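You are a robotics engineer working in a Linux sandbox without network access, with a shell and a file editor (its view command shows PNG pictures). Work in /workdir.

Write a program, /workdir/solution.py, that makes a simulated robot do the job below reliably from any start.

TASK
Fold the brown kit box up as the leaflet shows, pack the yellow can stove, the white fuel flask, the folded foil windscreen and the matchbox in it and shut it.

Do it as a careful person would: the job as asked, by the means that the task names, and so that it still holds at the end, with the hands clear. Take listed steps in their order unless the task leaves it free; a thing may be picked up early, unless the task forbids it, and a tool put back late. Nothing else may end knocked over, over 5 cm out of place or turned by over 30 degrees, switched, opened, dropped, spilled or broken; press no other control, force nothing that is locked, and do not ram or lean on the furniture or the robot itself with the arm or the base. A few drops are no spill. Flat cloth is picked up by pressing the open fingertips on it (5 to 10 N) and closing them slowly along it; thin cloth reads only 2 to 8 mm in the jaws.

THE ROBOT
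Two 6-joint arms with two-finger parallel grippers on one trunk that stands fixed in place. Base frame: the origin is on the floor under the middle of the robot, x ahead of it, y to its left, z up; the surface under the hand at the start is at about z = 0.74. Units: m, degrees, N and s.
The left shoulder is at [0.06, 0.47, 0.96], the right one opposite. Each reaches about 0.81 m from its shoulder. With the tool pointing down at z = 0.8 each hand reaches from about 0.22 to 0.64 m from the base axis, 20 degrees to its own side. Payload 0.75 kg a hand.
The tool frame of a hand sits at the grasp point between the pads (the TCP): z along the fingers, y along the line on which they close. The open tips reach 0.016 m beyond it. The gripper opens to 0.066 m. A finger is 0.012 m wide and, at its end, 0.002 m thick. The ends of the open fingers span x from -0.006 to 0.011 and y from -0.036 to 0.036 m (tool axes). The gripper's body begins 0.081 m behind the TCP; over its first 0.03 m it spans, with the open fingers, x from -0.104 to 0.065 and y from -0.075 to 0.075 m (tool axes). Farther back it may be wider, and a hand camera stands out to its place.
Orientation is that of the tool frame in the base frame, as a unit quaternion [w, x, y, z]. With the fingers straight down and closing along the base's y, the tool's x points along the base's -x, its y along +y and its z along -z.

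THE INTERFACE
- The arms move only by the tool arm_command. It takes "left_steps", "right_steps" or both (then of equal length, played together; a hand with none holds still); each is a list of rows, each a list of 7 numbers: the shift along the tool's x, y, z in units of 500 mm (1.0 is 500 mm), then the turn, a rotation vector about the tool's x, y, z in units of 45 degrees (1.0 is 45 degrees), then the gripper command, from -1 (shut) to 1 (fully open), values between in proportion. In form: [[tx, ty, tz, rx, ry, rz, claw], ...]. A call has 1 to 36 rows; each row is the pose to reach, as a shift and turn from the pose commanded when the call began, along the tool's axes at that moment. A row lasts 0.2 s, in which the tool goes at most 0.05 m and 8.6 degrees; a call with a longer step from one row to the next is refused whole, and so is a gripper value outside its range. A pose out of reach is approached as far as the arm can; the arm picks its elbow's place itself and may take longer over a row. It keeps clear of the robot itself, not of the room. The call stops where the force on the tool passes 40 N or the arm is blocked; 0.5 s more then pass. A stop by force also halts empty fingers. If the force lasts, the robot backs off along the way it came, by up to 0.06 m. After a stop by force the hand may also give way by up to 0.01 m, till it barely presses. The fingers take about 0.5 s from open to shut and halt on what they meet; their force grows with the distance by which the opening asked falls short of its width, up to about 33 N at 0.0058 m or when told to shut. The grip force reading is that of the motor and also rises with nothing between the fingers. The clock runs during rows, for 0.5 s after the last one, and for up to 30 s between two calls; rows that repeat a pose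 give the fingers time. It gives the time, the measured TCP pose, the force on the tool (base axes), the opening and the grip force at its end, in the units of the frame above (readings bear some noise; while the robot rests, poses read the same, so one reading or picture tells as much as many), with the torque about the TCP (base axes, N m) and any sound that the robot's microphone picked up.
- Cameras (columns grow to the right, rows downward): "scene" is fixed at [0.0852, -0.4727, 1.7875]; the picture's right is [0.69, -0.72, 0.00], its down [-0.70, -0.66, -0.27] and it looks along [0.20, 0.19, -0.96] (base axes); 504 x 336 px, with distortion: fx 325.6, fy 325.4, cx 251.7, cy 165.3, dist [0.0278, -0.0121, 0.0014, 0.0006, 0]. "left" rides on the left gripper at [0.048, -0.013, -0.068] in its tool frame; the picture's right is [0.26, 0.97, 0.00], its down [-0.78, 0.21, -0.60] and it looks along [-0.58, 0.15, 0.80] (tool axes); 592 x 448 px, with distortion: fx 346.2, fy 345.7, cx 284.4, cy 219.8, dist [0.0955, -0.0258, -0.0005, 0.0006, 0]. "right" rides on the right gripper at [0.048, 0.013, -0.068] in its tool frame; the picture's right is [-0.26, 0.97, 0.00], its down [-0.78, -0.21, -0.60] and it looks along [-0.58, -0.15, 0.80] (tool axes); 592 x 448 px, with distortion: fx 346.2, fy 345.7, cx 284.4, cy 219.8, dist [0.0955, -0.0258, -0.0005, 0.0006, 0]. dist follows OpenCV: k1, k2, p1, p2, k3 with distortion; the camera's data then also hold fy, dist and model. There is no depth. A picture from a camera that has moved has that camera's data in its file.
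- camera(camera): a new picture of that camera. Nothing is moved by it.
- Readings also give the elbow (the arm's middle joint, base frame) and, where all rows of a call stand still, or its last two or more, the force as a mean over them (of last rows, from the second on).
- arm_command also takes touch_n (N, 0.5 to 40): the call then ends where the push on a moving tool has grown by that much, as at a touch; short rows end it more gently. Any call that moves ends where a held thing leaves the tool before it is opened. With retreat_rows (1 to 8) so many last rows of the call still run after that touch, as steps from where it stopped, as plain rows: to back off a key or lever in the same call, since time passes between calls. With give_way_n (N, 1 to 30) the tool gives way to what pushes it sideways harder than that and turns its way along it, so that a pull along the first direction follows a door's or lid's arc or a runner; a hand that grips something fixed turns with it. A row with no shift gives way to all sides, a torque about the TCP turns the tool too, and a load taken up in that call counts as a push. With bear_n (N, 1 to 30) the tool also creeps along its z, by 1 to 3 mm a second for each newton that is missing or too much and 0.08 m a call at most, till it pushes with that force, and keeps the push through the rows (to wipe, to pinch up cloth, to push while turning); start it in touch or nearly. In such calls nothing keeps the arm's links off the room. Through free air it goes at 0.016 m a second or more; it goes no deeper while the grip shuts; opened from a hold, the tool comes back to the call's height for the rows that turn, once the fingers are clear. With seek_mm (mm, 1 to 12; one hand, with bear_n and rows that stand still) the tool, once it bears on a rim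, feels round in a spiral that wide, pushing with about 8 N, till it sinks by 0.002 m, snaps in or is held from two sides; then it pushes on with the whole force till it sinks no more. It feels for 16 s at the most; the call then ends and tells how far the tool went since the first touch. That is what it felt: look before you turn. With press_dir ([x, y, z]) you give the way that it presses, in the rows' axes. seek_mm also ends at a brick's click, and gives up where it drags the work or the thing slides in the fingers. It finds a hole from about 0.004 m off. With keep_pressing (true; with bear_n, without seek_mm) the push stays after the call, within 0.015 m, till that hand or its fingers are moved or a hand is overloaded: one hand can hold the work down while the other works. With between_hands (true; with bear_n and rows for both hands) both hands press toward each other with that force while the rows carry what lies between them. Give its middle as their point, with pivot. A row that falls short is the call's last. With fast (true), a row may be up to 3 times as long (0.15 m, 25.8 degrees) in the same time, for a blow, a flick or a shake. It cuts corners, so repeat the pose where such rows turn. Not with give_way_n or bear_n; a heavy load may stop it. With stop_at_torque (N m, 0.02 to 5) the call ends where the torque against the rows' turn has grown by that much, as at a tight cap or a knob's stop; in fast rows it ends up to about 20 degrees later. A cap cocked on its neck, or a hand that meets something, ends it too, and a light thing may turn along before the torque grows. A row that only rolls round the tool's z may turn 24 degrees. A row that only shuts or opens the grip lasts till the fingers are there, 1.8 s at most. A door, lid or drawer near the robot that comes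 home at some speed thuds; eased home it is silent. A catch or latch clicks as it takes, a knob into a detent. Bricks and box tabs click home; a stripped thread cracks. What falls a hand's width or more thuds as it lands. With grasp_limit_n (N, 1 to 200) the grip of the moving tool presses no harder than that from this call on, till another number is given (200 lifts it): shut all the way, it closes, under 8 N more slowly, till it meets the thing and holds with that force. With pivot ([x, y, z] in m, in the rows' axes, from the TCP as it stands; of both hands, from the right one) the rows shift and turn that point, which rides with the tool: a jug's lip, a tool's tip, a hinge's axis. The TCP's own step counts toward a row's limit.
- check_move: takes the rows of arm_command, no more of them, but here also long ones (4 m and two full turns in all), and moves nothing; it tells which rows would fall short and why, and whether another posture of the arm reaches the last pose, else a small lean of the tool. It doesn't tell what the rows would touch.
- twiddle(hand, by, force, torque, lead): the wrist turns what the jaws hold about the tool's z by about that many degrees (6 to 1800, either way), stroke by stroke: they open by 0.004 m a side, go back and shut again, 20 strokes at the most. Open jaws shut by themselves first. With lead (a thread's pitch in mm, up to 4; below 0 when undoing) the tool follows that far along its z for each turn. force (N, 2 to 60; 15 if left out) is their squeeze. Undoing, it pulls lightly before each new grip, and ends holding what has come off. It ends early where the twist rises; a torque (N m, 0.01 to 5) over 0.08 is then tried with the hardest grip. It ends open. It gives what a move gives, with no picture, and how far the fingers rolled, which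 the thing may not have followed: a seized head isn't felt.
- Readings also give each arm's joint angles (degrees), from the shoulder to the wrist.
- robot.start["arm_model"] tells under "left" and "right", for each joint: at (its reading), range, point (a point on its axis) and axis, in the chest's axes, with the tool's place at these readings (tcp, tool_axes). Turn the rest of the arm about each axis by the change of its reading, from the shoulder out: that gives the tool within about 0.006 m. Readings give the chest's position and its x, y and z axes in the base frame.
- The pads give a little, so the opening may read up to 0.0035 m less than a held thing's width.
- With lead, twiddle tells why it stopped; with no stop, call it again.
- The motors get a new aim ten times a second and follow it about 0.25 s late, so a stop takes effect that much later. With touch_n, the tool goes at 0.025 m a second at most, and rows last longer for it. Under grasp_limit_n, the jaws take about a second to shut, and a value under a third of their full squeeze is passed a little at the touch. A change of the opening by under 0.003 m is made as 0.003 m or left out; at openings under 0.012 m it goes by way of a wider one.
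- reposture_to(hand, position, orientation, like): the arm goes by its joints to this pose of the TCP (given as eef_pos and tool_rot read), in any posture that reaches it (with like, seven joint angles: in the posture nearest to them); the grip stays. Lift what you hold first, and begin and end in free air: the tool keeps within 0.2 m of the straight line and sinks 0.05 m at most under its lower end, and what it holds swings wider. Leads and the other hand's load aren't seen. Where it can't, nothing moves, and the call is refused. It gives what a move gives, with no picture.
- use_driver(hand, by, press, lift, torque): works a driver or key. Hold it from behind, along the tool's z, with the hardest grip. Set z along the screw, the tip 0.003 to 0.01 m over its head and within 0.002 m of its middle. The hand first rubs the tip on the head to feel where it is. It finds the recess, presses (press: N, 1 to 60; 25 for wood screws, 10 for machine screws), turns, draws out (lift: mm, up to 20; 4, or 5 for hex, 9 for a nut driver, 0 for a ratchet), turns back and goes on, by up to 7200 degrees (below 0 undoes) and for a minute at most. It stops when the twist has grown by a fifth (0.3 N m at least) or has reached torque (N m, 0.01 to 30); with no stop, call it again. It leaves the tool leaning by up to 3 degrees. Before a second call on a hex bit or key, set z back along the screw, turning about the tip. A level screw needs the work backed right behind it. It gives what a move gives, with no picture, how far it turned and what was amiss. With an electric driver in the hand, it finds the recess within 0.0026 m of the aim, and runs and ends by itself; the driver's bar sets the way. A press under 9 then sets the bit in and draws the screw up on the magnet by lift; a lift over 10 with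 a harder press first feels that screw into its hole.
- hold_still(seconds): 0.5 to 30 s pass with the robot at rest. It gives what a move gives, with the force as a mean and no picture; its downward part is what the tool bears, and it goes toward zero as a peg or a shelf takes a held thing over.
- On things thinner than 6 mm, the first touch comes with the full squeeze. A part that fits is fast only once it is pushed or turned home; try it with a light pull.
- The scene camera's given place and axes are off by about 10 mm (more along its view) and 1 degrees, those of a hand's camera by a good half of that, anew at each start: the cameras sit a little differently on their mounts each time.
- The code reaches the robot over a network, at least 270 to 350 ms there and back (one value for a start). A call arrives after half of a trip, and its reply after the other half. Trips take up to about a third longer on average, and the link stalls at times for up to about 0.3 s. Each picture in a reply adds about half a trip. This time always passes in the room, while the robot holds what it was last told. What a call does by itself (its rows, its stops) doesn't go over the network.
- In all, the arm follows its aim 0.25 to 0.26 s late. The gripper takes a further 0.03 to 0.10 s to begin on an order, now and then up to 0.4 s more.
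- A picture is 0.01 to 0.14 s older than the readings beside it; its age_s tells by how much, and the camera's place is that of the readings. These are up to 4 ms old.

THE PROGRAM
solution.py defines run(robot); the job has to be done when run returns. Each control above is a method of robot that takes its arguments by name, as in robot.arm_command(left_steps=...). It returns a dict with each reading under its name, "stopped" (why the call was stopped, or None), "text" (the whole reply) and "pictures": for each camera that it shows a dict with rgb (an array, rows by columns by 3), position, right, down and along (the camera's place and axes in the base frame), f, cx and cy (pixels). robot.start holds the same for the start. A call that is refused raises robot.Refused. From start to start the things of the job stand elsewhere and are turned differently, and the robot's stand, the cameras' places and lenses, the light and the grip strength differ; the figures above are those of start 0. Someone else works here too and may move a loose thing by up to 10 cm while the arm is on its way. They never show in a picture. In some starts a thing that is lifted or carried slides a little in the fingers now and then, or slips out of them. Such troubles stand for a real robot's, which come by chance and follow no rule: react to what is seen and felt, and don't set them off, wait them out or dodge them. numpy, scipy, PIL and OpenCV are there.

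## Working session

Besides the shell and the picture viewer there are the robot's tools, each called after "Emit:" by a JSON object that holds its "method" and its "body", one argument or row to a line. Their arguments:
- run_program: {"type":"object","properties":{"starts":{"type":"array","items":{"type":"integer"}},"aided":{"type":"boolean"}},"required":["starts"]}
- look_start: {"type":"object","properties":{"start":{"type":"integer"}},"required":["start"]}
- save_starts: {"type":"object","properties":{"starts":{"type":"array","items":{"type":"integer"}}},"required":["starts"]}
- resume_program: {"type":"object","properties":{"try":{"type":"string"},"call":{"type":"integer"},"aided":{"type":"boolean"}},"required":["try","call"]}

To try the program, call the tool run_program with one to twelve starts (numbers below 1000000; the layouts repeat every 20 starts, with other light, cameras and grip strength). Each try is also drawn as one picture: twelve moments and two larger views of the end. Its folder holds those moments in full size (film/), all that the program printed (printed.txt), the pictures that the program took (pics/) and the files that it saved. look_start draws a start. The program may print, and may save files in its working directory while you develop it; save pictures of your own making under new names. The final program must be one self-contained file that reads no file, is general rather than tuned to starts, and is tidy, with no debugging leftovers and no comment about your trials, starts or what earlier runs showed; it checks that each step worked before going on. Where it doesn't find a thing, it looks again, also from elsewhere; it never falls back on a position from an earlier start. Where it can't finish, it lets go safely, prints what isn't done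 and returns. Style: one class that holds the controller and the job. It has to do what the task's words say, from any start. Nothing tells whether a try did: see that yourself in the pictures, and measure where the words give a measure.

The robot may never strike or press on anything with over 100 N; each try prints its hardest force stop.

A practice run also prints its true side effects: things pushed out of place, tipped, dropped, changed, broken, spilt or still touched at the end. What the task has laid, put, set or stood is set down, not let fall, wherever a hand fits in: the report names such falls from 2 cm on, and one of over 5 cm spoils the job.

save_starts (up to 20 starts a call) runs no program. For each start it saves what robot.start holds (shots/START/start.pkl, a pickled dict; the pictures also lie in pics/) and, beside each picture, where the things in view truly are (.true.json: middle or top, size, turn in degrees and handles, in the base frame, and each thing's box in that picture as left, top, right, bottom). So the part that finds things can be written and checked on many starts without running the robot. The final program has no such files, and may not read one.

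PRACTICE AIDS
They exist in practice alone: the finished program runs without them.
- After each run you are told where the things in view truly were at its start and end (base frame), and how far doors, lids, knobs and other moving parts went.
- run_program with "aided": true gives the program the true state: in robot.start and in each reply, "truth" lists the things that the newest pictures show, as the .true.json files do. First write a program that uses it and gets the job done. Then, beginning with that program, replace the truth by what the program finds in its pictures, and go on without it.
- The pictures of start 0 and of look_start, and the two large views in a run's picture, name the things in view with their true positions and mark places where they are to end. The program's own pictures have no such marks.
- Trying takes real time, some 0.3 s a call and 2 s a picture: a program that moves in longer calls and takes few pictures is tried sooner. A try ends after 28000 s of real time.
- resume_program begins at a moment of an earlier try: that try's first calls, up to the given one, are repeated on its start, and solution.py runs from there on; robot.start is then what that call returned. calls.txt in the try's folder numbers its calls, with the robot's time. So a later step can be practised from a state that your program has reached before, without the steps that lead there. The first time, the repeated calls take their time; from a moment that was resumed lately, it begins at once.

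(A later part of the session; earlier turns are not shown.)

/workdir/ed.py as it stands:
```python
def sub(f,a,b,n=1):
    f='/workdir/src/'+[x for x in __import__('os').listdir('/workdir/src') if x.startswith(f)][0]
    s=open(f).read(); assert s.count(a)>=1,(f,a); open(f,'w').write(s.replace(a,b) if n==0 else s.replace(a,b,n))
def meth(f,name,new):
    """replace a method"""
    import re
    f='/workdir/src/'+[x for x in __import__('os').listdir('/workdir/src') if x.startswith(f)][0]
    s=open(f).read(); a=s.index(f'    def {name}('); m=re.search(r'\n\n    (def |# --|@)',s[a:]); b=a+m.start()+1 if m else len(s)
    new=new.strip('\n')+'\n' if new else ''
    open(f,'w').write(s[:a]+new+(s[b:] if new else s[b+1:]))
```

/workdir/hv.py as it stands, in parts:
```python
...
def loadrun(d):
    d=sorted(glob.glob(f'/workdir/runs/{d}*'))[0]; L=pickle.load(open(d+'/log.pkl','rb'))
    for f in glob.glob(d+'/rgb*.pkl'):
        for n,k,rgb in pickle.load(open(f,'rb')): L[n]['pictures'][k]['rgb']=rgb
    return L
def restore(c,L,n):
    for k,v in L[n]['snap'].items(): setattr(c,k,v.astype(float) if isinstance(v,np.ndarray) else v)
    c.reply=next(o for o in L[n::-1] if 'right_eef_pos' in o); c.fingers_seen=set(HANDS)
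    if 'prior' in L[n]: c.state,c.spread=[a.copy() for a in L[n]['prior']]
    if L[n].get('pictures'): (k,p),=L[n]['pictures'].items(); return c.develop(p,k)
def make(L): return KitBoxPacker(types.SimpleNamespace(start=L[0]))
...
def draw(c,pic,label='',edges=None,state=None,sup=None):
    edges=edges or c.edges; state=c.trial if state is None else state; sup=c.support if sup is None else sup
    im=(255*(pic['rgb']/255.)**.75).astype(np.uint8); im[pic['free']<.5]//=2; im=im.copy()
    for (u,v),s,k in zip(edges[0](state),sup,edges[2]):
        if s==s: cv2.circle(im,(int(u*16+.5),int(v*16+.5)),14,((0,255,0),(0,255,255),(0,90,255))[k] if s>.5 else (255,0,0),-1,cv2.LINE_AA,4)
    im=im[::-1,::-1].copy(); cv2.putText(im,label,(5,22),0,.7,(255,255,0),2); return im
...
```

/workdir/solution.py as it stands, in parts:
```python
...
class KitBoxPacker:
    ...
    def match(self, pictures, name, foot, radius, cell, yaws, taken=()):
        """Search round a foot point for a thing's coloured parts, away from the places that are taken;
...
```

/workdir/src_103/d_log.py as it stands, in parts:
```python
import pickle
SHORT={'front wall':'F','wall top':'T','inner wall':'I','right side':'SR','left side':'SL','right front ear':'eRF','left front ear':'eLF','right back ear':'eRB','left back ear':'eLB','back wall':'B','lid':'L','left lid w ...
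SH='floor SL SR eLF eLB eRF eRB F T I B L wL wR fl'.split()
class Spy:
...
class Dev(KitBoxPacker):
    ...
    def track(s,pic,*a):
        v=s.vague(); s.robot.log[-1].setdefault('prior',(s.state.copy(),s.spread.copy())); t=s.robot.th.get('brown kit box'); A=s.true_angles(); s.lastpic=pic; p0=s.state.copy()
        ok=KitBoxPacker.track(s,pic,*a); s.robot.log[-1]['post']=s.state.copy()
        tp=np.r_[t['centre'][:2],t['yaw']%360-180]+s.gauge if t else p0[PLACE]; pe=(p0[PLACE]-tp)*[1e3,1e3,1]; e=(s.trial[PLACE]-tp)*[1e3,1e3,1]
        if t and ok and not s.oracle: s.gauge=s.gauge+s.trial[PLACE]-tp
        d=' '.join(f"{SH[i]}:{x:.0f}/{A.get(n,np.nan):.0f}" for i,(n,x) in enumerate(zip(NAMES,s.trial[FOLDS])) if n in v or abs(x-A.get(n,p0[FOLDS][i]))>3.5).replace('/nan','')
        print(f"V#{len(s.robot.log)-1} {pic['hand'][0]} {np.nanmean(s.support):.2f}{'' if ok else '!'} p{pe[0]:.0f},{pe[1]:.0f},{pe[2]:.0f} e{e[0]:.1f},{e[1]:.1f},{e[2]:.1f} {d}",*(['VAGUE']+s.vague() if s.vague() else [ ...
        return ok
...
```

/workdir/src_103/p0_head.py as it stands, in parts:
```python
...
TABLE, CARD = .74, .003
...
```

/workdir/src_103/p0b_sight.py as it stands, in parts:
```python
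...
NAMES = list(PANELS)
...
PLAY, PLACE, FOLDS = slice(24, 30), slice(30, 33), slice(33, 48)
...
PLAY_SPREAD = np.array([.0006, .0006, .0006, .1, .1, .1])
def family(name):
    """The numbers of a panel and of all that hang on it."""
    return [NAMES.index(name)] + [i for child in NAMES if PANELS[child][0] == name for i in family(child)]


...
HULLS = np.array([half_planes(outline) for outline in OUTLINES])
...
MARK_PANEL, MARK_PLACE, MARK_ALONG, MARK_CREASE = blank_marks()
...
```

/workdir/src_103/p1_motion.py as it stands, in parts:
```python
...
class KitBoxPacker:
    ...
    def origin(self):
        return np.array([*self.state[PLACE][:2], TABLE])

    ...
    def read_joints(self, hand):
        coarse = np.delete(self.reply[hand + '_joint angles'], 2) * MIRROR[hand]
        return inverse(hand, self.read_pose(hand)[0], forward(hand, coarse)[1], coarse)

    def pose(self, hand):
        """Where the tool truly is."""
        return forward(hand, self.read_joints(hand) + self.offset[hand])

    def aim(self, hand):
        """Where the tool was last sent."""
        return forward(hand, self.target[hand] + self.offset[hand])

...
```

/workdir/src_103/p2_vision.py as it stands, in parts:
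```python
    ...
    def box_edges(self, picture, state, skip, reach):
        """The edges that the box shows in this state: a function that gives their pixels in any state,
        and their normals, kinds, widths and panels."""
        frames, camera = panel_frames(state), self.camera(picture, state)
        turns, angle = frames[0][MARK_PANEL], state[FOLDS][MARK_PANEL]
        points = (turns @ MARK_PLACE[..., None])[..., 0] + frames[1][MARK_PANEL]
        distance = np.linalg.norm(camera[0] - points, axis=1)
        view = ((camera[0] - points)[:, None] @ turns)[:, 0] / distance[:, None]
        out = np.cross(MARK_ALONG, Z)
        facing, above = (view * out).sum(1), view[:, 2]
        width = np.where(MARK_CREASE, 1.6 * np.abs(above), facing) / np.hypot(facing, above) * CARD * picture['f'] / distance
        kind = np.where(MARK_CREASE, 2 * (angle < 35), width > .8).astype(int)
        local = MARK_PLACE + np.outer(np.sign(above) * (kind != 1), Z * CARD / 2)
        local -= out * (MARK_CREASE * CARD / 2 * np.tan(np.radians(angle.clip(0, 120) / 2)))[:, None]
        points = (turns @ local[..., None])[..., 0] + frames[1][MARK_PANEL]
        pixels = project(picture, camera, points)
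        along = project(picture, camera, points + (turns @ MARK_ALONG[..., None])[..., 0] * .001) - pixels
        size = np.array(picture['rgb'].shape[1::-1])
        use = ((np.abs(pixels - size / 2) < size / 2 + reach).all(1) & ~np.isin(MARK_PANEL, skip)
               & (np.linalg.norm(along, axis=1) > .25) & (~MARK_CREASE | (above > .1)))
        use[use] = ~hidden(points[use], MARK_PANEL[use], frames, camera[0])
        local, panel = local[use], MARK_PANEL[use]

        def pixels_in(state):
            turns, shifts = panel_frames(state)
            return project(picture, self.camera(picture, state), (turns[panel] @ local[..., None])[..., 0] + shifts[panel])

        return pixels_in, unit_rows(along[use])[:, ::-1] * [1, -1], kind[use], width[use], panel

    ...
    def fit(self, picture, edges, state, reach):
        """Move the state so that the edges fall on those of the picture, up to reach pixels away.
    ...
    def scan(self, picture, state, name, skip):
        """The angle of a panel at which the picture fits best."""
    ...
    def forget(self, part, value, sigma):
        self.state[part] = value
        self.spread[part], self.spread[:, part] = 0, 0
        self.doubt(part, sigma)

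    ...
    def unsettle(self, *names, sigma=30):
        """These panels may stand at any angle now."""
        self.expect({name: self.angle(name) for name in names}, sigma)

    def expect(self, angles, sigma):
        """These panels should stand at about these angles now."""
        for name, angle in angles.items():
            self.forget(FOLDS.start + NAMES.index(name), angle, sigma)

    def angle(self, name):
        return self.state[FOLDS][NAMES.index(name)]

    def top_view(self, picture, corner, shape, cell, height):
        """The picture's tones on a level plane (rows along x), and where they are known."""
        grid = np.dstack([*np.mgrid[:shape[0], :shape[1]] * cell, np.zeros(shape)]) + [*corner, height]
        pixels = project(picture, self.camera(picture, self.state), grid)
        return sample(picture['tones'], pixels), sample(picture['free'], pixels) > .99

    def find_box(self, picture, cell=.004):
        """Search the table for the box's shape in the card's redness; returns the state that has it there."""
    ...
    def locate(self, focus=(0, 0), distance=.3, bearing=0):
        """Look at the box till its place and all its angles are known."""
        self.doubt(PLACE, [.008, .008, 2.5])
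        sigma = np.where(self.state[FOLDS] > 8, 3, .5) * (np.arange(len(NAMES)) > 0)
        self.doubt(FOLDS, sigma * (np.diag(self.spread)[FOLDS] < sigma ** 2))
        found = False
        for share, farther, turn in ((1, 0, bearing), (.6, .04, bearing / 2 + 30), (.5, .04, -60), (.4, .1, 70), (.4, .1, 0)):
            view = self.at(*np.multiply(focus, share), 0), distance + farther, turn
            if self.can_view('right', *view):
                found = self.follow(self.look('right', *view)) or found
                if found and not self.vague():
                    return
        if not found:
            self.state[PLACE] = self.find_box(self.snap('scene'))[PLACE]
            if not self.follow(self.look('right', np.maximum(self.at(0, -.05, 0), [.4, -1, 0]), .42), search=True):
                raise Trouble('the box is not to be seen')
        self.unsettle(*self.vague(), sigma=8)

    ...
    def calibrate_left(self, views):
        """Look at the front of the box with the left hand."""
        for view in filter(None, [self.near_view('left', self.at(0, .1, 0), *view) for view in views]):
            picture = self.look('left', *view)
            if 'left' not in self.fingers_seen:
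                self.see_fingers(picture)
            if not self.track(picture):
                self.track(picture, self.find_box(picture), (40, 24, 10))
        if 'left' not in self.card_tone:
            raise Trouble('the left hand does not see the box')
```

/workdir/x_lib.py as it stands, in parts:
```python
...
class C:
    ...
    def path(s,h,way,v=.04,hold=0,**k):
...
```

View /workdir/v/a.png

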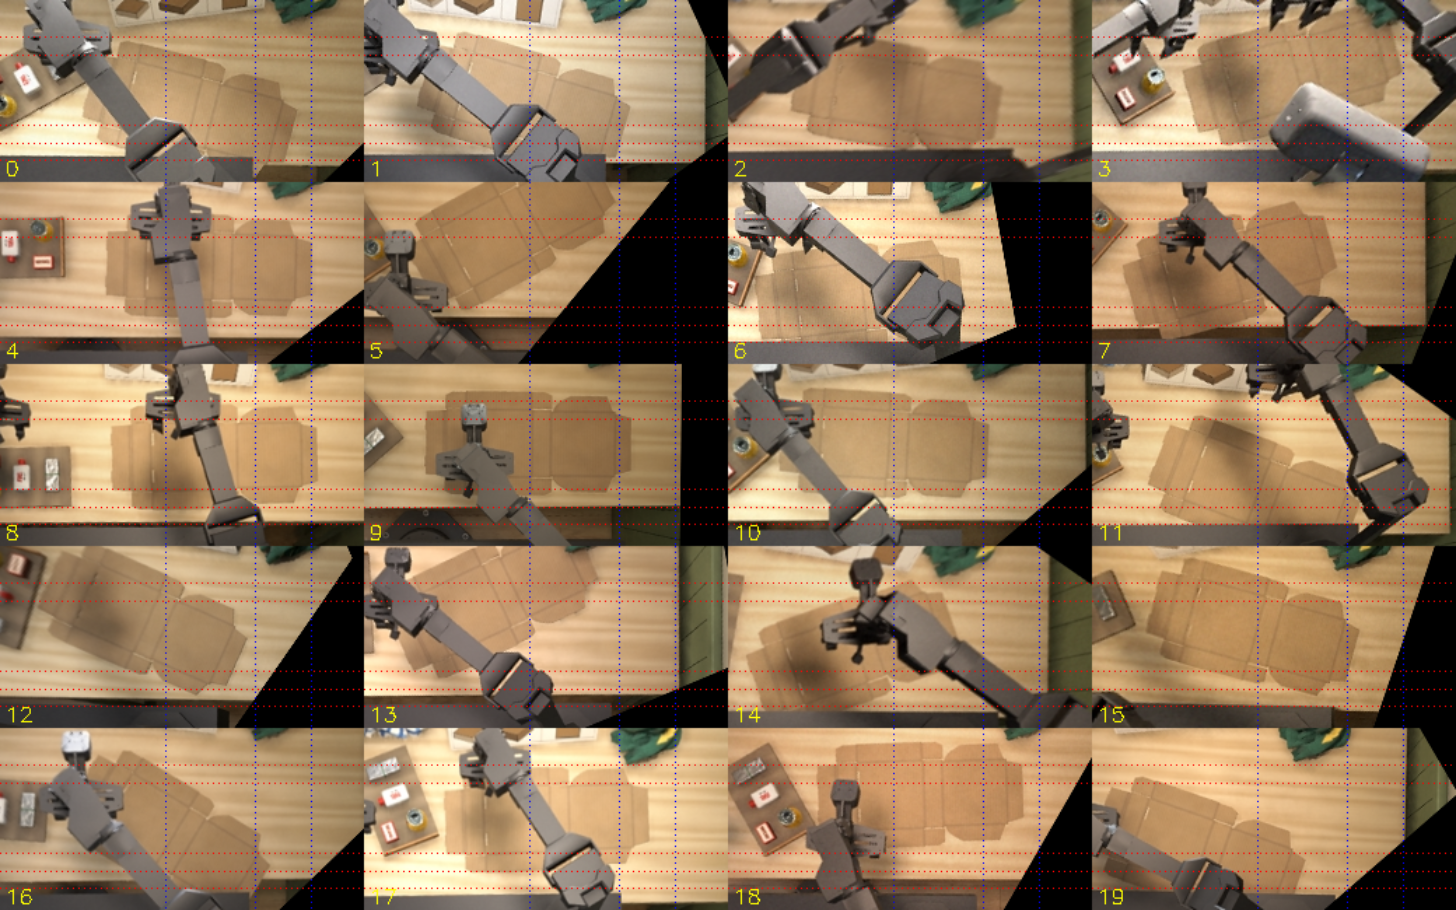

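```bash
cd /workdir && cat > t18.py <<'EOF'
import re,sys,glob
for d in sorted(glob.glob(f'runs/{sys.argv[1]}*')):
    print(d); cur=[]; A={}
    for l in open(d+'/out.txt'):
        m=re.match(r'#(\d+)  to (\d+) tilt (-?\d+) w (\d+) .* w([\d.]+)/(\d+) b\S+ \S+(.*)',l)
        if m:
            a=re.findall(r'\b(SL|SR|I|F|fl|wL|wR)=(\d+)',m[7]); cur.append(f"{m[2]}:g{m[6]}"+(f"={a[-1][1]}" if a else ''))
        elif l.startswith('V#') and cur:
            v=re.findall(r'\b((?:SL|SR|I|F|fl|wL|wR):\S+)',l); print('  ',l.split()[0][1:],' '.join(cur),'->',' '.join(v[-2:]),'!' if '!' in l else ''); cur=[]
EOF
python3 t18.py 103_start136; python3 t18.py 103_start149 | head -36; sed -n '100,106p;268,271p' runs/103_start149/out.txt | cut -c1-140
```

```text
runs/103_start136
   #101 0:g9=2 10:g8=12 30:g9=31 45:g0=12 -> SL:12/12 
   #121 32:g10=31 46:g4=41 61:g0=21 -> SL:20/21 
   #138 39:g8=40 58:g6=57 73:g4=65 -> SL:37/36 
   #158 57:g4=59 77:g4=68 96:g0=84 116:g0=106 131:g0=120 146:g0=124 -> SL:72/72 
   #188 91:g0=96 111:g0=115 130:g2=135 145:g6=140 160:g8=143 -> SL:83/87 
   #214 0:g9=2 16:g9=17 30:g8=30 45:g8=41 -> SR:20/20 
   #229 39:g10=38 58:g9=56 73:g8=66 -> SR:37/35 
   #249 56:g2=67 76:g0=83 95:g0=98 114:g0=118 128:g3=133 143:g0=128 -> SR:92/77 !
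   #268 98:g0=97 117:g0=117 131:g0=131 146:g5=137 160:g8=142 -> SL:83/87 SR:91/86 !
   #355 0:g9=2 15:g8=10 30:g8=19 45:g5=34 -> I:3/12 
   #380 0:g10=14 18:g9=23 32:g10=32 47:g8=51 -> I:21/28 
   #395 40:g5=43 60:g4=57 75:g1=69 -> I:36/38 
   #413 56:g3=64 75:g0=77 95:g0=92 115:g0=111 130:g0=137 144:g4=145 -> I:85/87 
   #431 104:g0=108 123:g0=124 137:g0=138 151:g0=148 165:g4=155 -> I:92/93 
   #448 18:g8=15 33:g9=97 48:g10=102 -> F:17/16 
   #470 33:g4=28 48:g5=40 63:g9=86 -> F:27/26 
   #486 48:g2=43 63:g0=53 78:g10=83 -> SR:87/83 F:44/35 !
   #503 58:g2=84 73:g0=87 87:g4=83 102:g8=82 -> F:58/51 I:91/85 !
   #637 0:g9=2 10:g8=13 30:g0=5 -> fl:4/5 
   #661 0:g9=7 14:g9=18 34:g10=36 49:g8=47 -> fl:21/24 
   #678 40:g9=44 60:g6=64 79:g0=84 -> fl:48/48 
   #696 67:g2=67 87:g0=89 106:g0=108 126:g0=126 145:g0=143 160:g1=158 -> fl:87/94 
   #719 107:g0=111 126:g0=130 145:g0=147 165:g0=164 -> fl:89/97 
   #742 0:g10=2 11:g8=12 31:g0=5 -> wL:3/5 
   #765 0:g9=7 7:g8=13 27:g8=31 46:g10=46 -> wL:18/23 
   #784 38:g9=42 58:g9=62 77:g7=78 97:g4=71 117:g19=73 137:g18=76 152:g18=78 -> wL:37/42 
   #809 57:g4=72 77:g3=85 96:g1=105 116:g0=123 136:g0=144 156:g2=158 -> wL:91/90 
   #825 110:g0=115 130:g0=137 150:g0=147 165:g0=159 -> wL:97/96 
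   #852 0:g9=2 10:g8=12 30:g10=30 44:g7=42 -> wL:91/95 wR:13/20 
   #868 32:g8=38 52:g9=57 72:g9=74 -> wL:91/95 wR:35/39 
   #887 55:g6=71 75:g0=85 94:g0=104 114:g0=121 134:g0=141 154:g1=154 -> wL:90/95 wR:81/92 
   #904 100:g0=104 120:g0=121 135:g0=134 150:g0=146 165:g26=158 -> wL:90/95 wR:98/95 
runs/103_start149
   #72 0:g12=2 10:g11=12 30:g8=30 45:g0=10 -> SL:12/10 
   #91 31:g8=29 46:g6=40 61:g0=16 -> SL:16/16 
   #108 36:g10=35 51:g6=50 65:g0=54 -> SL:27/27 
   #128 47:g4=45 67:g4=63 87:g4=71 107:g8 127:g17=73 142:g17=75 -> SL:41/43 
   #158 62:g2=63 81:g1=79 100:g0=98 120:g0=118 134:g2=132 149:g0=125 -> SL:73/71 
   #179 92:g0=94 112:g0=114 131:g0=133 145:g4=136 160:g6=139 -> SL:87/85 
   #199 0:g9 0:g3 5:g0 -> SR:1/1 
   #217 0:g9 0:g5=2 11:g4=11 31:g0 -> SR:1/0 
   #236 0:g9 0:g5 6:g5=6 25:g0 -> SR:0/0 
   #258 0:g6 0:g6=2 10:g6=12 30:g5=28 44:g9=41 -> SR:19/20 
   #273 38:g10=38 53:g7=51 67:g5=63 -> SR:34/33 
   #291 53:g4=64 73:g0=82 93:g0=99 112:g0=116 127:g2=132 142:g0=135 -> SR:82/80 
   #316 102:g0=105 121:g0=122 141:g3=137 160:g8=142 -> SR:100/86 !
   #395 0:g9=2 15:g8=10 30:g9=19 45:g0=12 -> I:1/12 
   #420 0:g9=14 11:g8=21 31:g8=34 45:g10=48 -> I:21/26 
   #437 40:g4=41 60:g2=55 75:g3=67 -> I:29/33 
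   #467 49:g2=55 69:g0=71 89:g0=86 109:g0=101 128:g2=122 143:g3=130 -> I:77/79 
   #484 97:g0=98 116:g0=115 136:g0=132 151:g0=143 165:g5=155 -> I:85/93 
   #501 104:g0=105 123:g0=120 137:g0=131 151:g0=144 165:g0=155 -> I:92/93 
   #528 18:g9=14 33:g5=94 48:g4=102 -> F:14/13 
   #543 31:g9=27 45:g6=39 59:g9=85 -> F:26/25 
   #558 47:g5=44 62:g4=56 77:g4=83 -> F:34/34 
   #575 50:g2=71 64:g0=86 79:g2=80 -> F:52/50 
   #745 0:g10=2 10:g8=13 30:g0=5 -> fl:5/5 
   #770 0:g12=7 15:g10=18 35:g8=37 50:g5=47 -> fl:20/24 
   #788 40:g9=45 59:g4=63 79:g0=59 -> fl:68/38 !
   #813 59:g3=68 78:g2=82 98:g0=102 117:g0=121 137:g0=142 152:g0=152 -> fl:83/91 
   #830 102:g0=107 122:g0=125 136:g0=140 150:g0=151 165:g20=164 -> fl:88/99 
   #854 0:g10=2 7:g10=8 26:g8=25 46:g0=12 -> I:99/96 wL:7/12 
   #869 27:g8=30 47:g6=46 66:g3=57 -> I:99/96 wL:27/31 
   #895 47:g8=50 66:g5=69 86:g3=78 105:g0=91 125:g0=112 139:g0=118 154:g0=126 -> I:99/96 wL:73/73 
   #913 93:g0=96 112:g0=116 131:g1=134 150:g1=149 165:g2=160 -> wL:94/93 
   #941 0:g6 0:g6=2 18:g0 -> SR:85/89 wR:-5/0 
   #959 0:g9 0:g2 5:g0 -> wL:89/93 wR:9/0 
   #974 28:g0 48:g0 67:g0 -> wL:88/93 wR:8/0 
V#316 r 0.77! p-12,0,1 e-11.2,0.5,0.6 SR:100/86 eRF:-0/-8 eRB:0/-8 VAGUE near side
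V#316 r 0.40! p-12,0,1 e-125.1,321.7,21.4 SR:90/86 eRF:-0/-8 eRB:1/-8 VAGUE near side
V#316 r 0.77 p-12,0,1 e-11.2,0.5,0.6 SR:100/86 eRF:-0/-8 eRB:0/-8
WRONG place
V#316 r 0.61! p0,0,0 e-0.2,-0.1,0.9 SR:100/86 eRF:-0/-8 eRB:0/-8
WRONG near side
V#316 r 0.87 p0,0,0 e-0.2,-0.0,0.8 eRF:-1/-8 eRB:0/-8
V#788 r 0.70! p-2,-19,0 e0.4,-19.9,-0.1 eLB:78/82 fl:68/38 VAGUE flap
V#788 r 0.90 p-2,-19,0 e-6.3,-2.7,0.8 eLB:78/82 fl:39/38
WRONG place
V#788 r 0.91 p0,0,0 e-3.4,-2.2,0.3 eLB:78/82
```

```bash
cd /workdir && cat > t19.py <<'EOF'
from hv import *
L=loadrun('103_start136'); print(L[1104]['snap']['trim'])
L=loadrun('103_start122'); c=make(L); ims=[]; print(L[1065]['snap']['trim'])
for n in (467,1072):
    p=restore(c,L,n); c.track(p,None,(24,10),.5); ims.append(draw(c,p,str(n)))
    p=restore(c,L,n)
    c.expect({'front wall':48} if n==467 else {'back wall':88,'lid':92,'flap':88},2); c.track(p,None,(24,10),.5); ims.append(draw(c,p,f'{n} {np.nanmean(c.support):.2f}')); print(c.state[FOLDS])
cv2.imwrite('v/a.png',np.vstack([np.hstack(ims[:2]),np.hstack(ims[2:])])[...,::-1])
EOF
python3 t19.py
```

```text
{'left': array([ 0.2, -0.6, -0.1, -0. ,  0. , -0. ]), 'right': array([ 0. , -0.4, -0.1,  0.1,  0. ,  0. ])}
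{'left': array([ 0. , -0.6,  0.1, -0.1, -0. ,  0.2]), 'right': array([-0.2, -0.5,  0.7,  0.3, -0.6, -0.2])}
[ 0.  83.1 81.1 84.7 79.3 79.6 90.8 49.6 -0.2 91.8 -0.8  1.8  0.2  2.1 -0.1]
[ 0.  92.1 88.5 97.9 84.9 82.4 83.4 93.3 84.  95.1 87.7 91.2 86.1 94.9 88. ]
```

View /workdir/v/a.png

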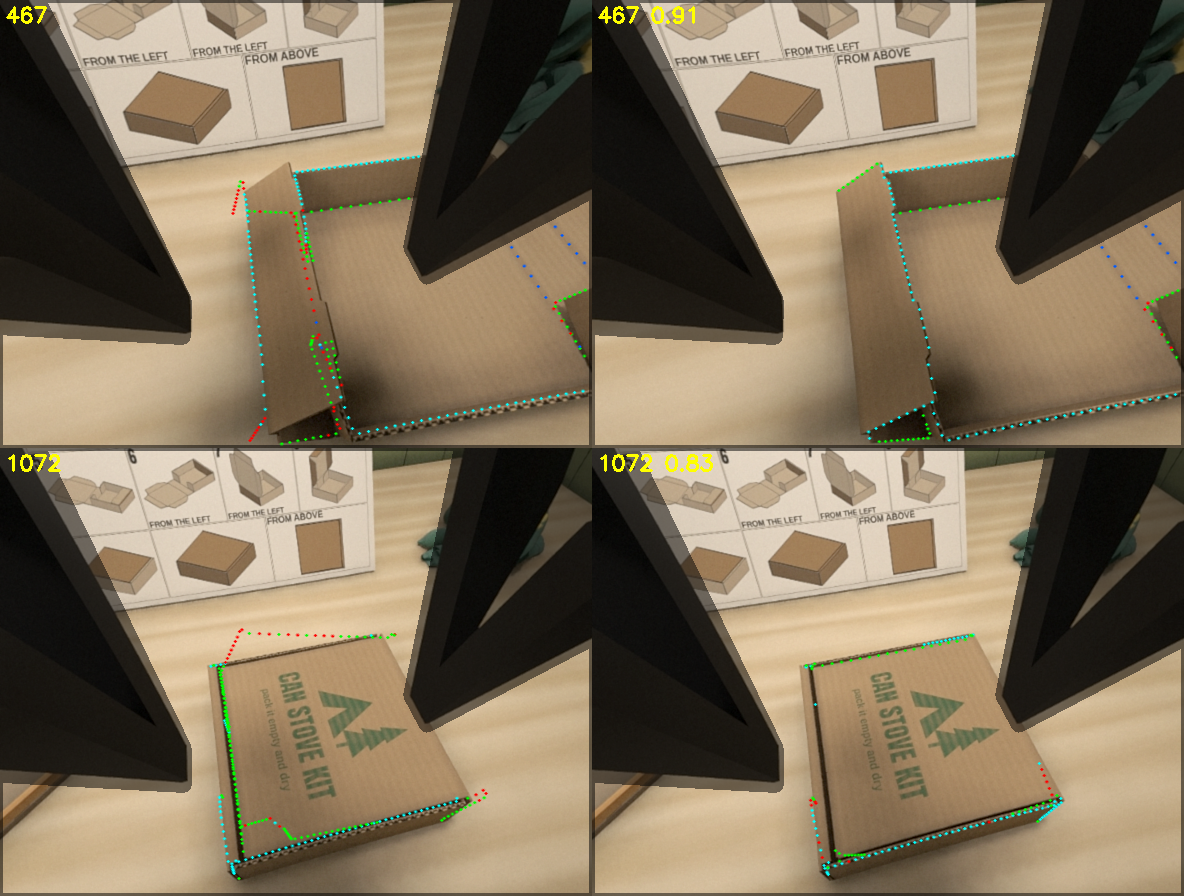

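```bash
cd /workdir && cat > /tmp/e.py <<'EOF'
import sys; sys.path.insert(0,'/workdir')
from ed import *
sub('p0b',"""                if crease and NAMES[panel] not in ('wall top', 'inner wall') or panel == 0 \\
                        or (HULLS @ beyond).max(1).min() > 0 or NAMES[panel] == 'inner wall' and not crease:
""","""                if crease or NAMES[panel] in ('floor', 'inner wall') or (HULLS @ beyond).max(1).min() > 0:
""")
sub('p2',"""        local = MARK_PLACE + np.outer(np.sign(above) * (kind != 1), Z * CARD / 2)
        local -= out * (MARK_CREASE * CARD / 2 * np.tan(np.radians(angle.clip(0, 120) / 2)))[:, None]
""","""        bend = np.radians(angle.clip(0, 120))[:, None]
        inside = np.minimum(above, (view * (Z * np.cos(bend) - out * np.sin(bend))).sum(1))
        valley, ridge = (inside > .1) & ~np.isin(MARK_PANEL, family('wall top')), (inside < -.1) & (angle > 40)
        corner = (Z - out * np.tan(bend / 2)) * np.where(ridge[:, None], -np.cos(bend / 2), 1)
        local = MARK_PLACE + np.where(MARK_CREASE[:, None], corner, np.outer(np.sign(above) * (kind != 1), Z)) * CARD / 2
""")
sub('p2',"(~MARK_CREASE | (above > .1)))","(~MARK_CREASE | valley | ridge))")
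meth('p2','track','''
    def track(self, picture, state, reaches):
        """Update the state by a picture, beginning at a guess; returns how well the picture bears the box out."""
        self.forget(PLAY, 0, PLAY_SPREAD)
        vague = self.vague()
        for reach in reaches:
            edges = self.box_edges(picture, state, sum(map(family, vague), []), reach)
            state = self.fit(picture, edges, state, reach)[0]
        for i, name in enumerate(vague):
            state[FOLDS][NAMES.index(name)] = self.scan(picture, state, name, sum(map(family, vague[i + 1:]), []))
        for reach in (6, 4):
            edges = self.box_edges(picture, state, [], 0)
            state, spread, support = self.fit(picture, edges, state, reach)
        self.support = support; self.edges = edges; self.trial = state
        self.state, self.spread, seen = state, spread, ~np.isnan(support)
        for name in vague:
            own = support[seen & np.isin(edges[4], family(name)) & (edges[2] < 2)]
            if own.sum() < max(6, .5 * len(own)):
                self.unsettle(name)
        return support[seen].sum() / max(seen.sum(), 45)
''')
meth('p2','follow','''
    def follow(self, picture, least=.78):
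        """Search a picture for the box, ever farther from where it was; returns whether it fits at least that well."""
        state, spread = self.state, self.spread
        best = least, state, spread
        for doubt, reaches in ((0, (28, 10)), (.02, (48, 24, 10)), (.05, (40, 24, 10))):
            self.state, self.spread = state.copy(), spread.copy()
            self.doubt(PLACE, [doubt, doubt, 400 * doubt])
            score = self.track(picture, self.find_box(picture) if doubt > .03 else self.state, reaches)
            if score > best[0]:
                best = score + .015, self.state, self.spread
            if score > .85:
                break
        _, self.state, self.spread = best
        if self.state is not state and picture['hand'] not in self.card_tone:
            view, known = self.top_view(picture, self.origin[:2] - .06, (30, 30), .004, TABLE + CARD)
            if known.mean() > .3:
                self.card_tone[picture['hand']] = np.median(view[known], 0)[1:]
        return self.state is not state
''')
sub('p2',", search=True)",")",0)
sub('p2',"""            if not self.track(picture):
                self.track(picture, self.find_box(picture), (40, 24, 10))
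""","""            self.follow(picture, .75)
""")
EOF
python3 /tmp/e.py; cat > t20.py <<'EOF'
# benchmark of follow on logged pictures
import os; os.environ['OMP_NUM_THREADS']=os.environ['OPENBLAS_NUM_THREADS']='1'
from hv import *
cv2.setNumThreads(1)
SH='floor SL SR eLF eLB eRF eRB F T I B L wL wR fl'.split()
def tangles(o):
    T={t['name'][14:]:t for t in o.get('truth') or [] if t['name'].startswith('brown')}
    return {n:T[k]['now'] for n in NAMES for k in [n.replace('far ','left ').replace('near ','right ').replace('wing','lid wing').replace('flap','lid flap')] if k in T and 'now' in T[k]},T.get('')
class B(KitBoxPacker):
    def track(s,*a):
        r=KitBoxPacker.track(s,*a); s.sc.append(f'{r:.2f}'[1:]); return r
for d in sys.argv[1].split(','):
    L=loadrun(d); c=B(types.SimpleNamespace(start=L[0])); out=[]; S=[]; E=[]; t0=time.time()
    for o in L:
        if 'prior' not in o or len(sys.argv)>2 and not eval(sys.argv[2]): continue
        p=restore(c,L,o['n']); v=c.vague(); c.sc=[]; ok=c.follow(p); A,t=tangles(o)
        e=(c.state[PLACE]-o['snap']['gauge']-np.r_[t['centre'][:2],t['yaw']%360-180])*[1e3,1e3,1] if t else np.zeros(3)
        bad=[f"{SH[NAMES.index(n)]}:{c.angle(n):.0f}/{A[n]:.0f}" for n in v if n in A and abs(c.angle(n)-A[n])>6]
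        E+=[abs(c.angle(n)-A[n]) for n in v if n in A]; S.append(max(map(float,c.sc)))
        if bad or S[-1]<.83 or c.vague() or S[-1]-float(c.sc[0])>.03 or o['n']>35 and np.abs(e).max()>7: out.append(f"#{o['n']} {' '.join(c.sc)} e{e[0]:.0f},{e[1]:.0f} "+' '.join(bad+c.vague()))
    print(d,len(S),'mean %.3f'%np.mean(S),'angle err %.1f'%np.mean(E),'%.0fs'%(time.time()-t0)); print(' | '.join(out))
EOF
(python3 t20.py 103_start122 > /tmp/a.txt & python3 t20.py 103_start136 >/tmp/b.txt; wait); cat /tmp/a.txt /tmp/b.txt
```

```text
103_start122 86 mean 0.885 angle err 2.6 29s
#24 .83 .86 e-1,-2  | #275 .82 .81 .82 e2,2  | #312 .50 .89 e3,5  | #348 .85 e3,4 I:10/18 | #480 .81 .80 .81 e2,5  | #604 .78 .73 .95 e-3,-0  | #1072 .80 .84 .89 e5,-3 B:99/88 L:80/93
103_start136 93 mean 0.871 angle err 2.5 42s
#7 .63 .90 e11,-8  | #22 .75 .78 .46 e-1,1  | #29 .80 .80 .80 e-1,1  | #47 .27 .26 .91 e1,1  | #58 .25 .27 .91 e1,1  | #268 .80 .84 .87 e-0,1  | #301 .56 .89 e0,0  | #380 .87 e1,-0 I:21/28 | #486 .77 .75 .88 e0,1  | #503 .76 .74 .90 e1,1  | #523 .79 .80 .80 e-1,0  | #553 .62 .89 e-1,1 I:77/94 | #852 .91 e-0,-0 wR:11/20 | #1110 .19 .18 .30 e-4,276 back wall lid flap | #1112 .17 .18 .37 e-4,276 fl:66/75 back wall lid flap | #1114 .29 .30 .86 e6,-0 flap
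```

```bash
cd /workdir && for s in 136 149; do awk '/stood/{p=1} /STEP fold_lid/{p=0} p' runs/103_start$s/out.txt | grep -v -E 'thumb on|unpinned|^#[0-9]+  e' | sed -E 's/ e[LR][FB]:[^ ]*//g; s/ S[LR]:[^ ]*//g; s/ +/ /g' | cut -c1-150; echo; done
```

```text
#534 stood e[-4 -2 -1] F[-2 -0 24] w49.0/8 b[364 -284]0 F=92 T=7 SL=85 eRF=102 eLF=118 
#540 thumb 10 e[-6 -5 9] F[3 -6 19] w0.0/2 b[364 -284]0 
#542 over e[-0 0 -3] F[-3 -4 2] w45.0/0 b[363 -285]-1 F=92 I=96 SR=83 SL=84 eRF=110 eLF=114 
#543 swept 30 e[-1 -1 10] F[-3 -1 16] w36.7/4 b[363 -285]-1 I=99 SR=84 SL=86 
#544 swept 60 e[0 0 0] F[6 6 -2] w36.2/1 b[368 -283]-1 F=85 I=110 SR=86 SL=87 eRF=89 eLF=90 ol passed its limit at 40 N (the readings are from after t
#550 latched? e[2 -0 8] F[5 4 -2] w30.2/0 b[369 -301]-2 F=54 I=94 eRF=85 eLF=85 
V#553 r 0.89 p-7,17,2 e-0.4,1.2,0.7 T:23/1 I:72/94
#558 shifted e[-0 -0 -4] F[1 -1 -4] w30.0/0 b[365 -286]-1 
V#560 r 0.89 p-2,7,0 e-1.0,1.3,0.4 T:22/1 I:72/93
#570 stood e[-4 -1 -1] F[-5 -0 21] w50.3/7 b[366 -287]-1 F=91 SR=85 eRF=94 eLF=97 
#575 thumb 10 e[-1 -0 3] F[-2 5 18] w0.0/7 b[366 -287]-1 T=6 I=114 
#577 over e[-0 -1 -2] F[-6 -5 0] w46.5/0 b[362 -288]-3 
#578 swept 30 e[-3 -1 -3] F[6 6 0] w37.7/1 b[362 -289]-3 TILT2 I=121 
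#580 swept 60 e[1 2 2] F[-7 -6 0] w23.8/2 b[362 -282]-3 F=90 T=19 I=130 SR=88 
#581 swept 90 e[1 1 7] F[-8 -5 6] w15.2/17 b[364 -280]-2 TILT2 T=35 I=128 
#582 squeezed e[1 5 7] F[-6 -3 3] w11.8/17 b[365 -279]-1 TILT3 T=47 I=125 SL=88 
#583 thumb 25 e[-3 6 1] F[-4 13 32] w0.0/6 b[365 -279]-2 TILT3 T=56 I=122 
#586 thumb 27 e[-3 6 0] F[-4 9 33] w0.0/6 b[365 -278]-2 TILT2 T=62 I=118 
#589 thumb 28 e[-3 6 -2] F[-2 6 34] w0.0/6 b[364 -277]-2 TILT2 T=76 I=104 
#592 thumb 28 e[-3 6 -2] F[-0 3 34] w0.0/6 b[364 -276]-2 T=82 I=98 SR=89 
#598 latched? e[1 5 6] F[-0 1 -4] w30.0/0 b[365 -276]-2 T=80 
V#601 r 0.87 p-1,-9,1 e-0.5,0.4,0.2
#605 pressed e[-1 1 -0] F[2 2 28] w0.0/0 b[365 -276]-2 T=82 
#606 held e[-1 1 -0] F[-1 0 27] w0.0/0 b[365 -275]-2 
#607 off e[-0 -1 -4] F[1 1 -5] w0.0/0 b[365 -276]-2 

#616 stood e[-4 -1 -2] F[1 2 20] w47.7/0 b[377 -283]-1 F=90 eRF=90 eLF=90 
#622 thumb 10 e[-5 -5 5] F[4 -9 17] w0.0/19 b[377 -283]-1 T=4 I=106 
#624 over e[-1 -1 -4] F[-6 -7 1] w45.9/0 b[347 -259]-24 T=6 I=114 
#625 swept 30 e[-2 0 1] F[4 4 6] w37.0/2 b[347 -259]-24 T=8 I=116 
#626 swept 60 e[3 0 10] F[-10 -8 20] w31.4/18 b[352 -256]-22 T=19 I=119 SR=84 SL=84 
#627 swept 90 e[7 -2 10] F[-8 -8 17] w26.3/15 b[356 -254]-20 T=32 SR=86 SL=86 
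#628 squeezed e[8 -0 7] F[-4 -6 12] w21.1/15 b[356 -254]-20 T=38 I=124 
#629 thumb 25 e[-8 9 -16] F[-1 8 26] w0.0/19 b[356 -254]-20 T=45 SR=87 SL=87 
#632 thumb 32 e[-7 9 -17] F[0 3 31] w0.0/19 b[355 -254]-20 T=59 I=120 
#635 thumb 35 e[-7 10 -17] F[4 -13 34] w0.0/19 b[355 -253]-20 
#638 thumb 35 e[-7 10 -17] F[4 -11 34] w0.0/19 b[355 -253]-21 
#641 thumb 35 e[-7 10 -17] F[3 -10 34] w0.0/19 b[354 -253]-21 
#644 thumb 35 e[-8 10 -17] F[3 -7 34] w0.0/20 b[352 -254]-22 
#647 thumb 35 e[-8 10 -17] F[4 -7 34] w0.0/19 b[352 -254]-22 
#650 thumb 35 e[-8 10 -17] F[3 -7 34] w0.0/18 b[352 -254]-22 
#653 thumb 35 e[-8 10 -17] F[2 -6 34] w0.0/19 b[351 -254]-22 I=118 
#656 thumb 35 e[-9 10 -17] F[3 -7 35] w0.0/18 b[350 -254]-22 T=60 
#661 latched? e[-1 1 -4] F[-0 -1 -5] w31.1/0 b[380 -268]-1 F=52 T=30 I=87 eRF=85 eLF=85 
V#663 r 0.79! p-5,-14,0 e-3.9,-13.1,-0.1 F:57/52 T:23/30 I:84/87 VAGUE inner wall
V#663 r 0.89 p-5,-14,0 e-2.7,-1.5,0.1 I:88/87
#668 shifted e[-2 -0 -7] F[-1 -1 -4] w30.0/0 b[371 -278]-1 
V#670 r 0.90 p-0,-4,0 e-2.3,-1.1,0.0
#680 stood e[-5 -2 -1] F[1 1 22] w50.0/0 b[371 -279]-1 F=88 I=84 SL=86 eRF=89 eLF=89 
#686 thumb 10 e[-0 -0 3] F[4 -9 14] w0.4/0 b[371 -279]-1 F=87 T=39 I=95 
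#688 over e[-1 0 -3] F[-4 -4 2] w47.4/0 b[368 -280]-3 
#689 swept 30 e[-2 -0 -6] F[9 7 -4] w37.4/0 b[368 -281]-3 T=44 
#690 swept 60 e[-1 1 -1] F[-6 -6 3] w22.2/0 b[368 -280]-3 TILT4 F=89 T=51 I=108 SL=87 B=-3 
#691 swept 90 e[-0 -2 1] F[-10 -8 7] w9.2/14 b[368 -279]-3 TILT6 F=90 T=59 I=120 
#692 squeezed e[-0 -2 1] F[-9 -8 7] w9.2/20 b[368 -279]-3 TILT6 
#693 thumb 25 e[-1 3 4] F[-3 13 29] w0.7/0 b[368 -279]-3 TILT3 
#696 thumb 30 e[-2 3 2] F[3 -2 32] w0.7/0 b[368 -278]-3 TILT3 T=72 I=108 
#699 thumb 32 e[-2 4 1] F[2 -4 33] w0.7/0 b[367 -277]-3 TILT3 T=84 I=96 SR=89 SL=89 
#705 latched? e[-1 1 -4] F[1 -1 -5] w30.0/0 b[368 -275]-3 
V#707 r 0.88 p1,-4,2 e-0.3,-2.2,0.7
#712 pressed e[-1 -0 -0] F[0 1 29] w0.0/6 b[368 -275]-3 
#713 held e[-1 -1 -0] F[-1 1 26] w0.0/6 b[368 -275]-3 
#714 off e[-1 0 -4] F[-1 -0 -5] w0.0/6 b[368 -276]-3 
```

```bash
cd /workdir && grep -h -A4 'thumb on' runs/103_start122/out.txt | cut -c1-110; cat > t21.py <<'EOF'
from hv import *
import re
np.set_printoptions(precision=2)
for s in ('122','136','149'):
    L=loadrun('103_start'+s); c=make(L)
    for n in re.findall(r'#(\d+) thumb on',open(f'runs/103_start{s}/out.txt').read()):
        for k in range(int(n)-4,int(n)+3):
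            restore(c,L,k); e=(c.pose('left')[0]-c.aim('left')[0])*1e3
            print(s,k,'z%.0f'%((c.aim('left')[0][2]-TABLE)*1e3),e.round(0),'F',np.round(L[k]['left_contact_force']),'dq',c.read_joints('left')-c.target['left'],'lag',c.lag['left'][:3],'trim',c.trim['left'][:5])
        print(c.target['left'])
EOF
python3 t21.py | sed -E 's/ +/ /g; s/\. / /g; s/0\././g'
```

```text
#496 thumb on e[2 -5 9] F[-6 13 6] w0.0/6 b[370 -283]0   
#497 thumb 10 e[-1 -4 8] F[-0 -0 19] w0.0/6 b[370 -283]0 T=4 I=96 eLF=103  
#498 unpinned 38 e[-1 -0 -4] F[0 1 -6] w66.0/0 b[369 -283]-1 F=89 T=5 I=117 SR=84 eRF=89 eLF=89  
#499 over e[-0 -1 -2] F[-5 -5 1] w48.4/0 b[365 -285]-3 TILT3 I=118 B=-3  
#501 swept 30 e[-2 1 1] F[3 3 -6] w35.8/1 b[364 -282]-4   
122 492 z96 [-2 2 -4.] F [-5 14 3.] dq [-.06 -.06 .72 -.35 -.15 .54] lag [-.2 .52 -.5 ] trim [ .14 -.23 -.16 -.34 -.37]
122 493 z96 [ 0 -2 .] F [-5 16 2.] dq [-.08 .3 -.56 .47 .07 -.09] lag [ .2 .52 -.5 ] trim [ .14 -.23 -.16 -.34 -.37]
122 494 z96 [-0 -1 -.] F [ 1 -6 -3.] dq [-.06 .29 -.55 .34 .37 -.05] lag [ .2 -.52 .5 ] trim [ .14 -.23 -.16 -.34 -.37]
122 495 z96 [ 0 0 -3.] F [ 5 -12 -2.] dq [ .06 .25 .07 -.2 -.31 .35] lag [ .2 -.52 .5 ] trim [ .14 -.23 -.16 -.34 -.37]
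122 496 z66 [ 2 -5 9.] F [-6 13 6.] dq [ .12 -.13 -.99 -.93 -.18 .71] lag [ .2 .52 -.48] trim [ .14 -.23 -.16 -.34 -.37]
122 497 z66 [-1 -4 8.] F [-0 -0 19.] dq [-.13 -.1 -1.13 -.51 .54 .37] lag [ .2 .52 -.48] trim [ .14 -.23 -.16 -.34 -.37]
122 498 z66 [-3 -3 1.] F [ 1 -5 16.] dq [-.29 .46 -1.14 -.49 .79 .47] lag [ .2 .52 -.48] trim [ .14 -.23 -.16 -.34 -.37]
[-69.18 59.4 55.22 1.34 17.77 3.7 ]
136 535 z96 [-2 2 -4.] F [-5 16 3.] dq [-.11 .03 .56 .22 -.08 .04] lag [-.2 .52 -.5 ] trim [-.08 -.35 -.12 -.22 -.2 ]
136 536 z96 [ 0 -1 -1.] F [-6 16 3.] dq [ .1 .33 -.46 -1 .14 .37] lag [ .2 .52 -.5 ] trim [-.08 -.35 -.12 -.22 -.2 ]
136 537 z96 [ 1 -0 -2.] F [-0 2 -1.] dq [ .08 .35 -.44 .04 .2 -.58] lag [-.2 -.52 .5 ] trim [-.08 -.35 -.12 -.22 -.2 ]
136 538 z96 [-1 1 -5.] F [ 6 -14 -4.] dq [-.04 .29 .2 .18 -.18 -.63] lag [-.2 -.52 .5 ] trim [-.08 -.35 -.12 -.22 -.2 ]
136 539 z66 [-1 -4 1.] F [-5 12 5.] dq [-.07 -.53 -.41 -1.09 -.14 .87] lag [-.2 .52 -.5 ] trim [-.08 -.35 -.12 -.22 -.2 ]
136 540 z66 [-6 -5 9.] F [ 3 -6 19.] dq [-.6 -.45 -.69 -.31 .55 -.02] lag [-.2 .52 -.5 ] trim [-.08 -.35 -.12 -.22 -.2 ]
136 541 z66 [-7 -5 9.] F [ 3 -6 18.] dq [-.67 -.47 -.52 -.38 .41 .07] lag [-.2 .52 -.5 ] trim [-.08 -.35 -.12 -.22 -.2 ]
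[-69.98 59.85 53.56 .27 17.58 2.36]
136 570 z112 [1 1 2.] F [ 2 -2 -2.] dq [ .13 -.26 .12 .07 -.06 -.42] lag [0 0 .] trim [ 0 .77 1.83 -.53 -.73]
136 571 z96 [ 3 -7 23.] F [-6 17 2.] dq [-.03 -.77 -1.95 .26 .73 -0 ] lag [-.2 .52 -.5 ] trim [ 0 .77 1.83 -.53 -.73]
136 572 z96 [ 3 -7 15.] F [ 2 -3 3.] dq [-.04 -.03 -1.83 .27 -.13 -.01] lag [-.2 .52 .5 ] trim [ 0 .77 1.83 -.53 -.73]
136 573 z96 [-1 -0 -.] F [-0 -2 3.] dq [-.05 .05 -.11 -.11 .17 -.03] lag [-.2 .52 .5 ] trim [ 0 .77 1.83 -.53 -.73]
136 574 z66 [ 0 -1 9.] F [-2 4 5.] dq [-.07 -.92 .64 .55 -.81 -.51] lag [-.2 .52 -.5 ] trim [ 0 .77 1.83 -.53 -.73]
136 575 z66 [-1 -0 3.] F [-2 5 18.] dq [-.06 -.36 .03 -.42 .35 .52] lag [-.2 .52 -.5 ] trim [ 0 .77 1.83 -.53 -.73]
136 576 z66 [-3 0 1.] F [ 0 -2 18.] dq [-.18 -.24 .06 -.22 .6 .15] lag [-.2 .52 -.5 ] trim [ 0 .77 1.83 -.53 -.73]
[-69.78 59.98 53.29 .27 17.72 2.36]
149 617 z96 [-0 2 -4.] F [-4 15 4.] dq [-.03 -.01 .54 1.03 -.06 -.84] lag [-.2 .52 -.5 ] trim [ .05 -.3 .07 -.21 -.28]
149 618 z96 [-1 -2 .] F [-6 15 2.] dq [-.05 .32 -.64 -.92 .3 .8 ] lag [-.2 .52 -.5 ] trim [ .05 -.3 .07 -.21 -.28]
149 619 z96 [-1 -2 .] F [ 1 -3 -2.] dq [-.05 .3 -.61 -.82 .28 .41] lag [ .2 -.52 .5 ] trim [ .05 -.3 .07 -.21 -.28]
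149 620 z96 [-1 -1 -2.] F [ 4 -14 -2.] dq [-.03 .3 -.22 -.76 -.01 .75] lag [ .2 -.52 .5 ] trim [ .05 -.3 .07 -.21 -.28]
149 621 z66 [ 1 -3 9.] F [-6 13 5.] dq [-.02 -.4 -.37 .01 -.36 .29] lag [ .2 .52 -.47] trim [ .05 -.3 .07 -.21 -.28]
149 622 z66 [-5 -5 5.] F [ 4 -9 17.] dq [-.49 .04 -1.01 -.39 .64 .5 ] lag [ .2 .52 -.47] trim [ .05 -.3 .07 -.21 -.28]
149 623 z66 [ -8 3 -17.] F [ 0 -5 13.] dq [-.53 1.21 -.4 .04 1.86 .35] lag [ .2 .52 -.47] trim [ .05 -.3 .07 -.21 -.28]
[-69.49 59.05 55.77 .83 13.71 .37]
149 681 z96 [46 14 13.] F [-7 14 2.] dq [ 3.69 -.49 -1.07 2.06 .33 -2.83] lag [-.2 .52 -.5 ] trim [-3.69 -.24 2.16 -2.48 -.82]
149 682 z96 [ 1 -4 2.] F [-6 15 3.] dq [-.21 .69 -1.53 1.76 .41 .37] lag [-.2 .52 .5 ] trim [-3.69 -.24 2.16 -2.48 -.82]
149 683 z96 [ 1 -1 -5.] F [ 5 -13 -2.] dq [-0 .73 -.63 .72 .07 -.64] lag [ .2 -.52 .5 ] trim [-3.69 -.24 2.16 -2.48 -.82]
149 684 z96 [ 1 1 -6.] F [ 6 -16 -5.] dq [ 0 .66 -.3 .8 .12 -1.01] lag [ .2 -.52 .5 ] trim [-3.69 -.24 2.16 -2.48 -.82]
149 685 z66 [ 1 -1 5.] F [-6 13 4.] dq [ .04 -.37 -.08 -.21 .03 -.48] lag [ .2 .52 -.43] trim [-3.69 -.24 2.16 -2.48 -.82]
149 686 z66 [-0 -0 3.] F [ 4 -9 14.] dq [ .01 -.06 -.79 -.31 1.52 -0 ] lag [ .2 .52 -.43] trim [-3.69 -.24 2.16 -2.48 -.82]
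149 687 z66 [-0 0 2.] F [ 2 -6 16.] dq [ .01 -.13 -.74 -.31 1.74 -.01] lag [ .2 .52 -.43] trim [-3.69 -.24 2.16 -2.48 -.82]
[-69.85 57.88 58.19 .82 12.46 .37]
```

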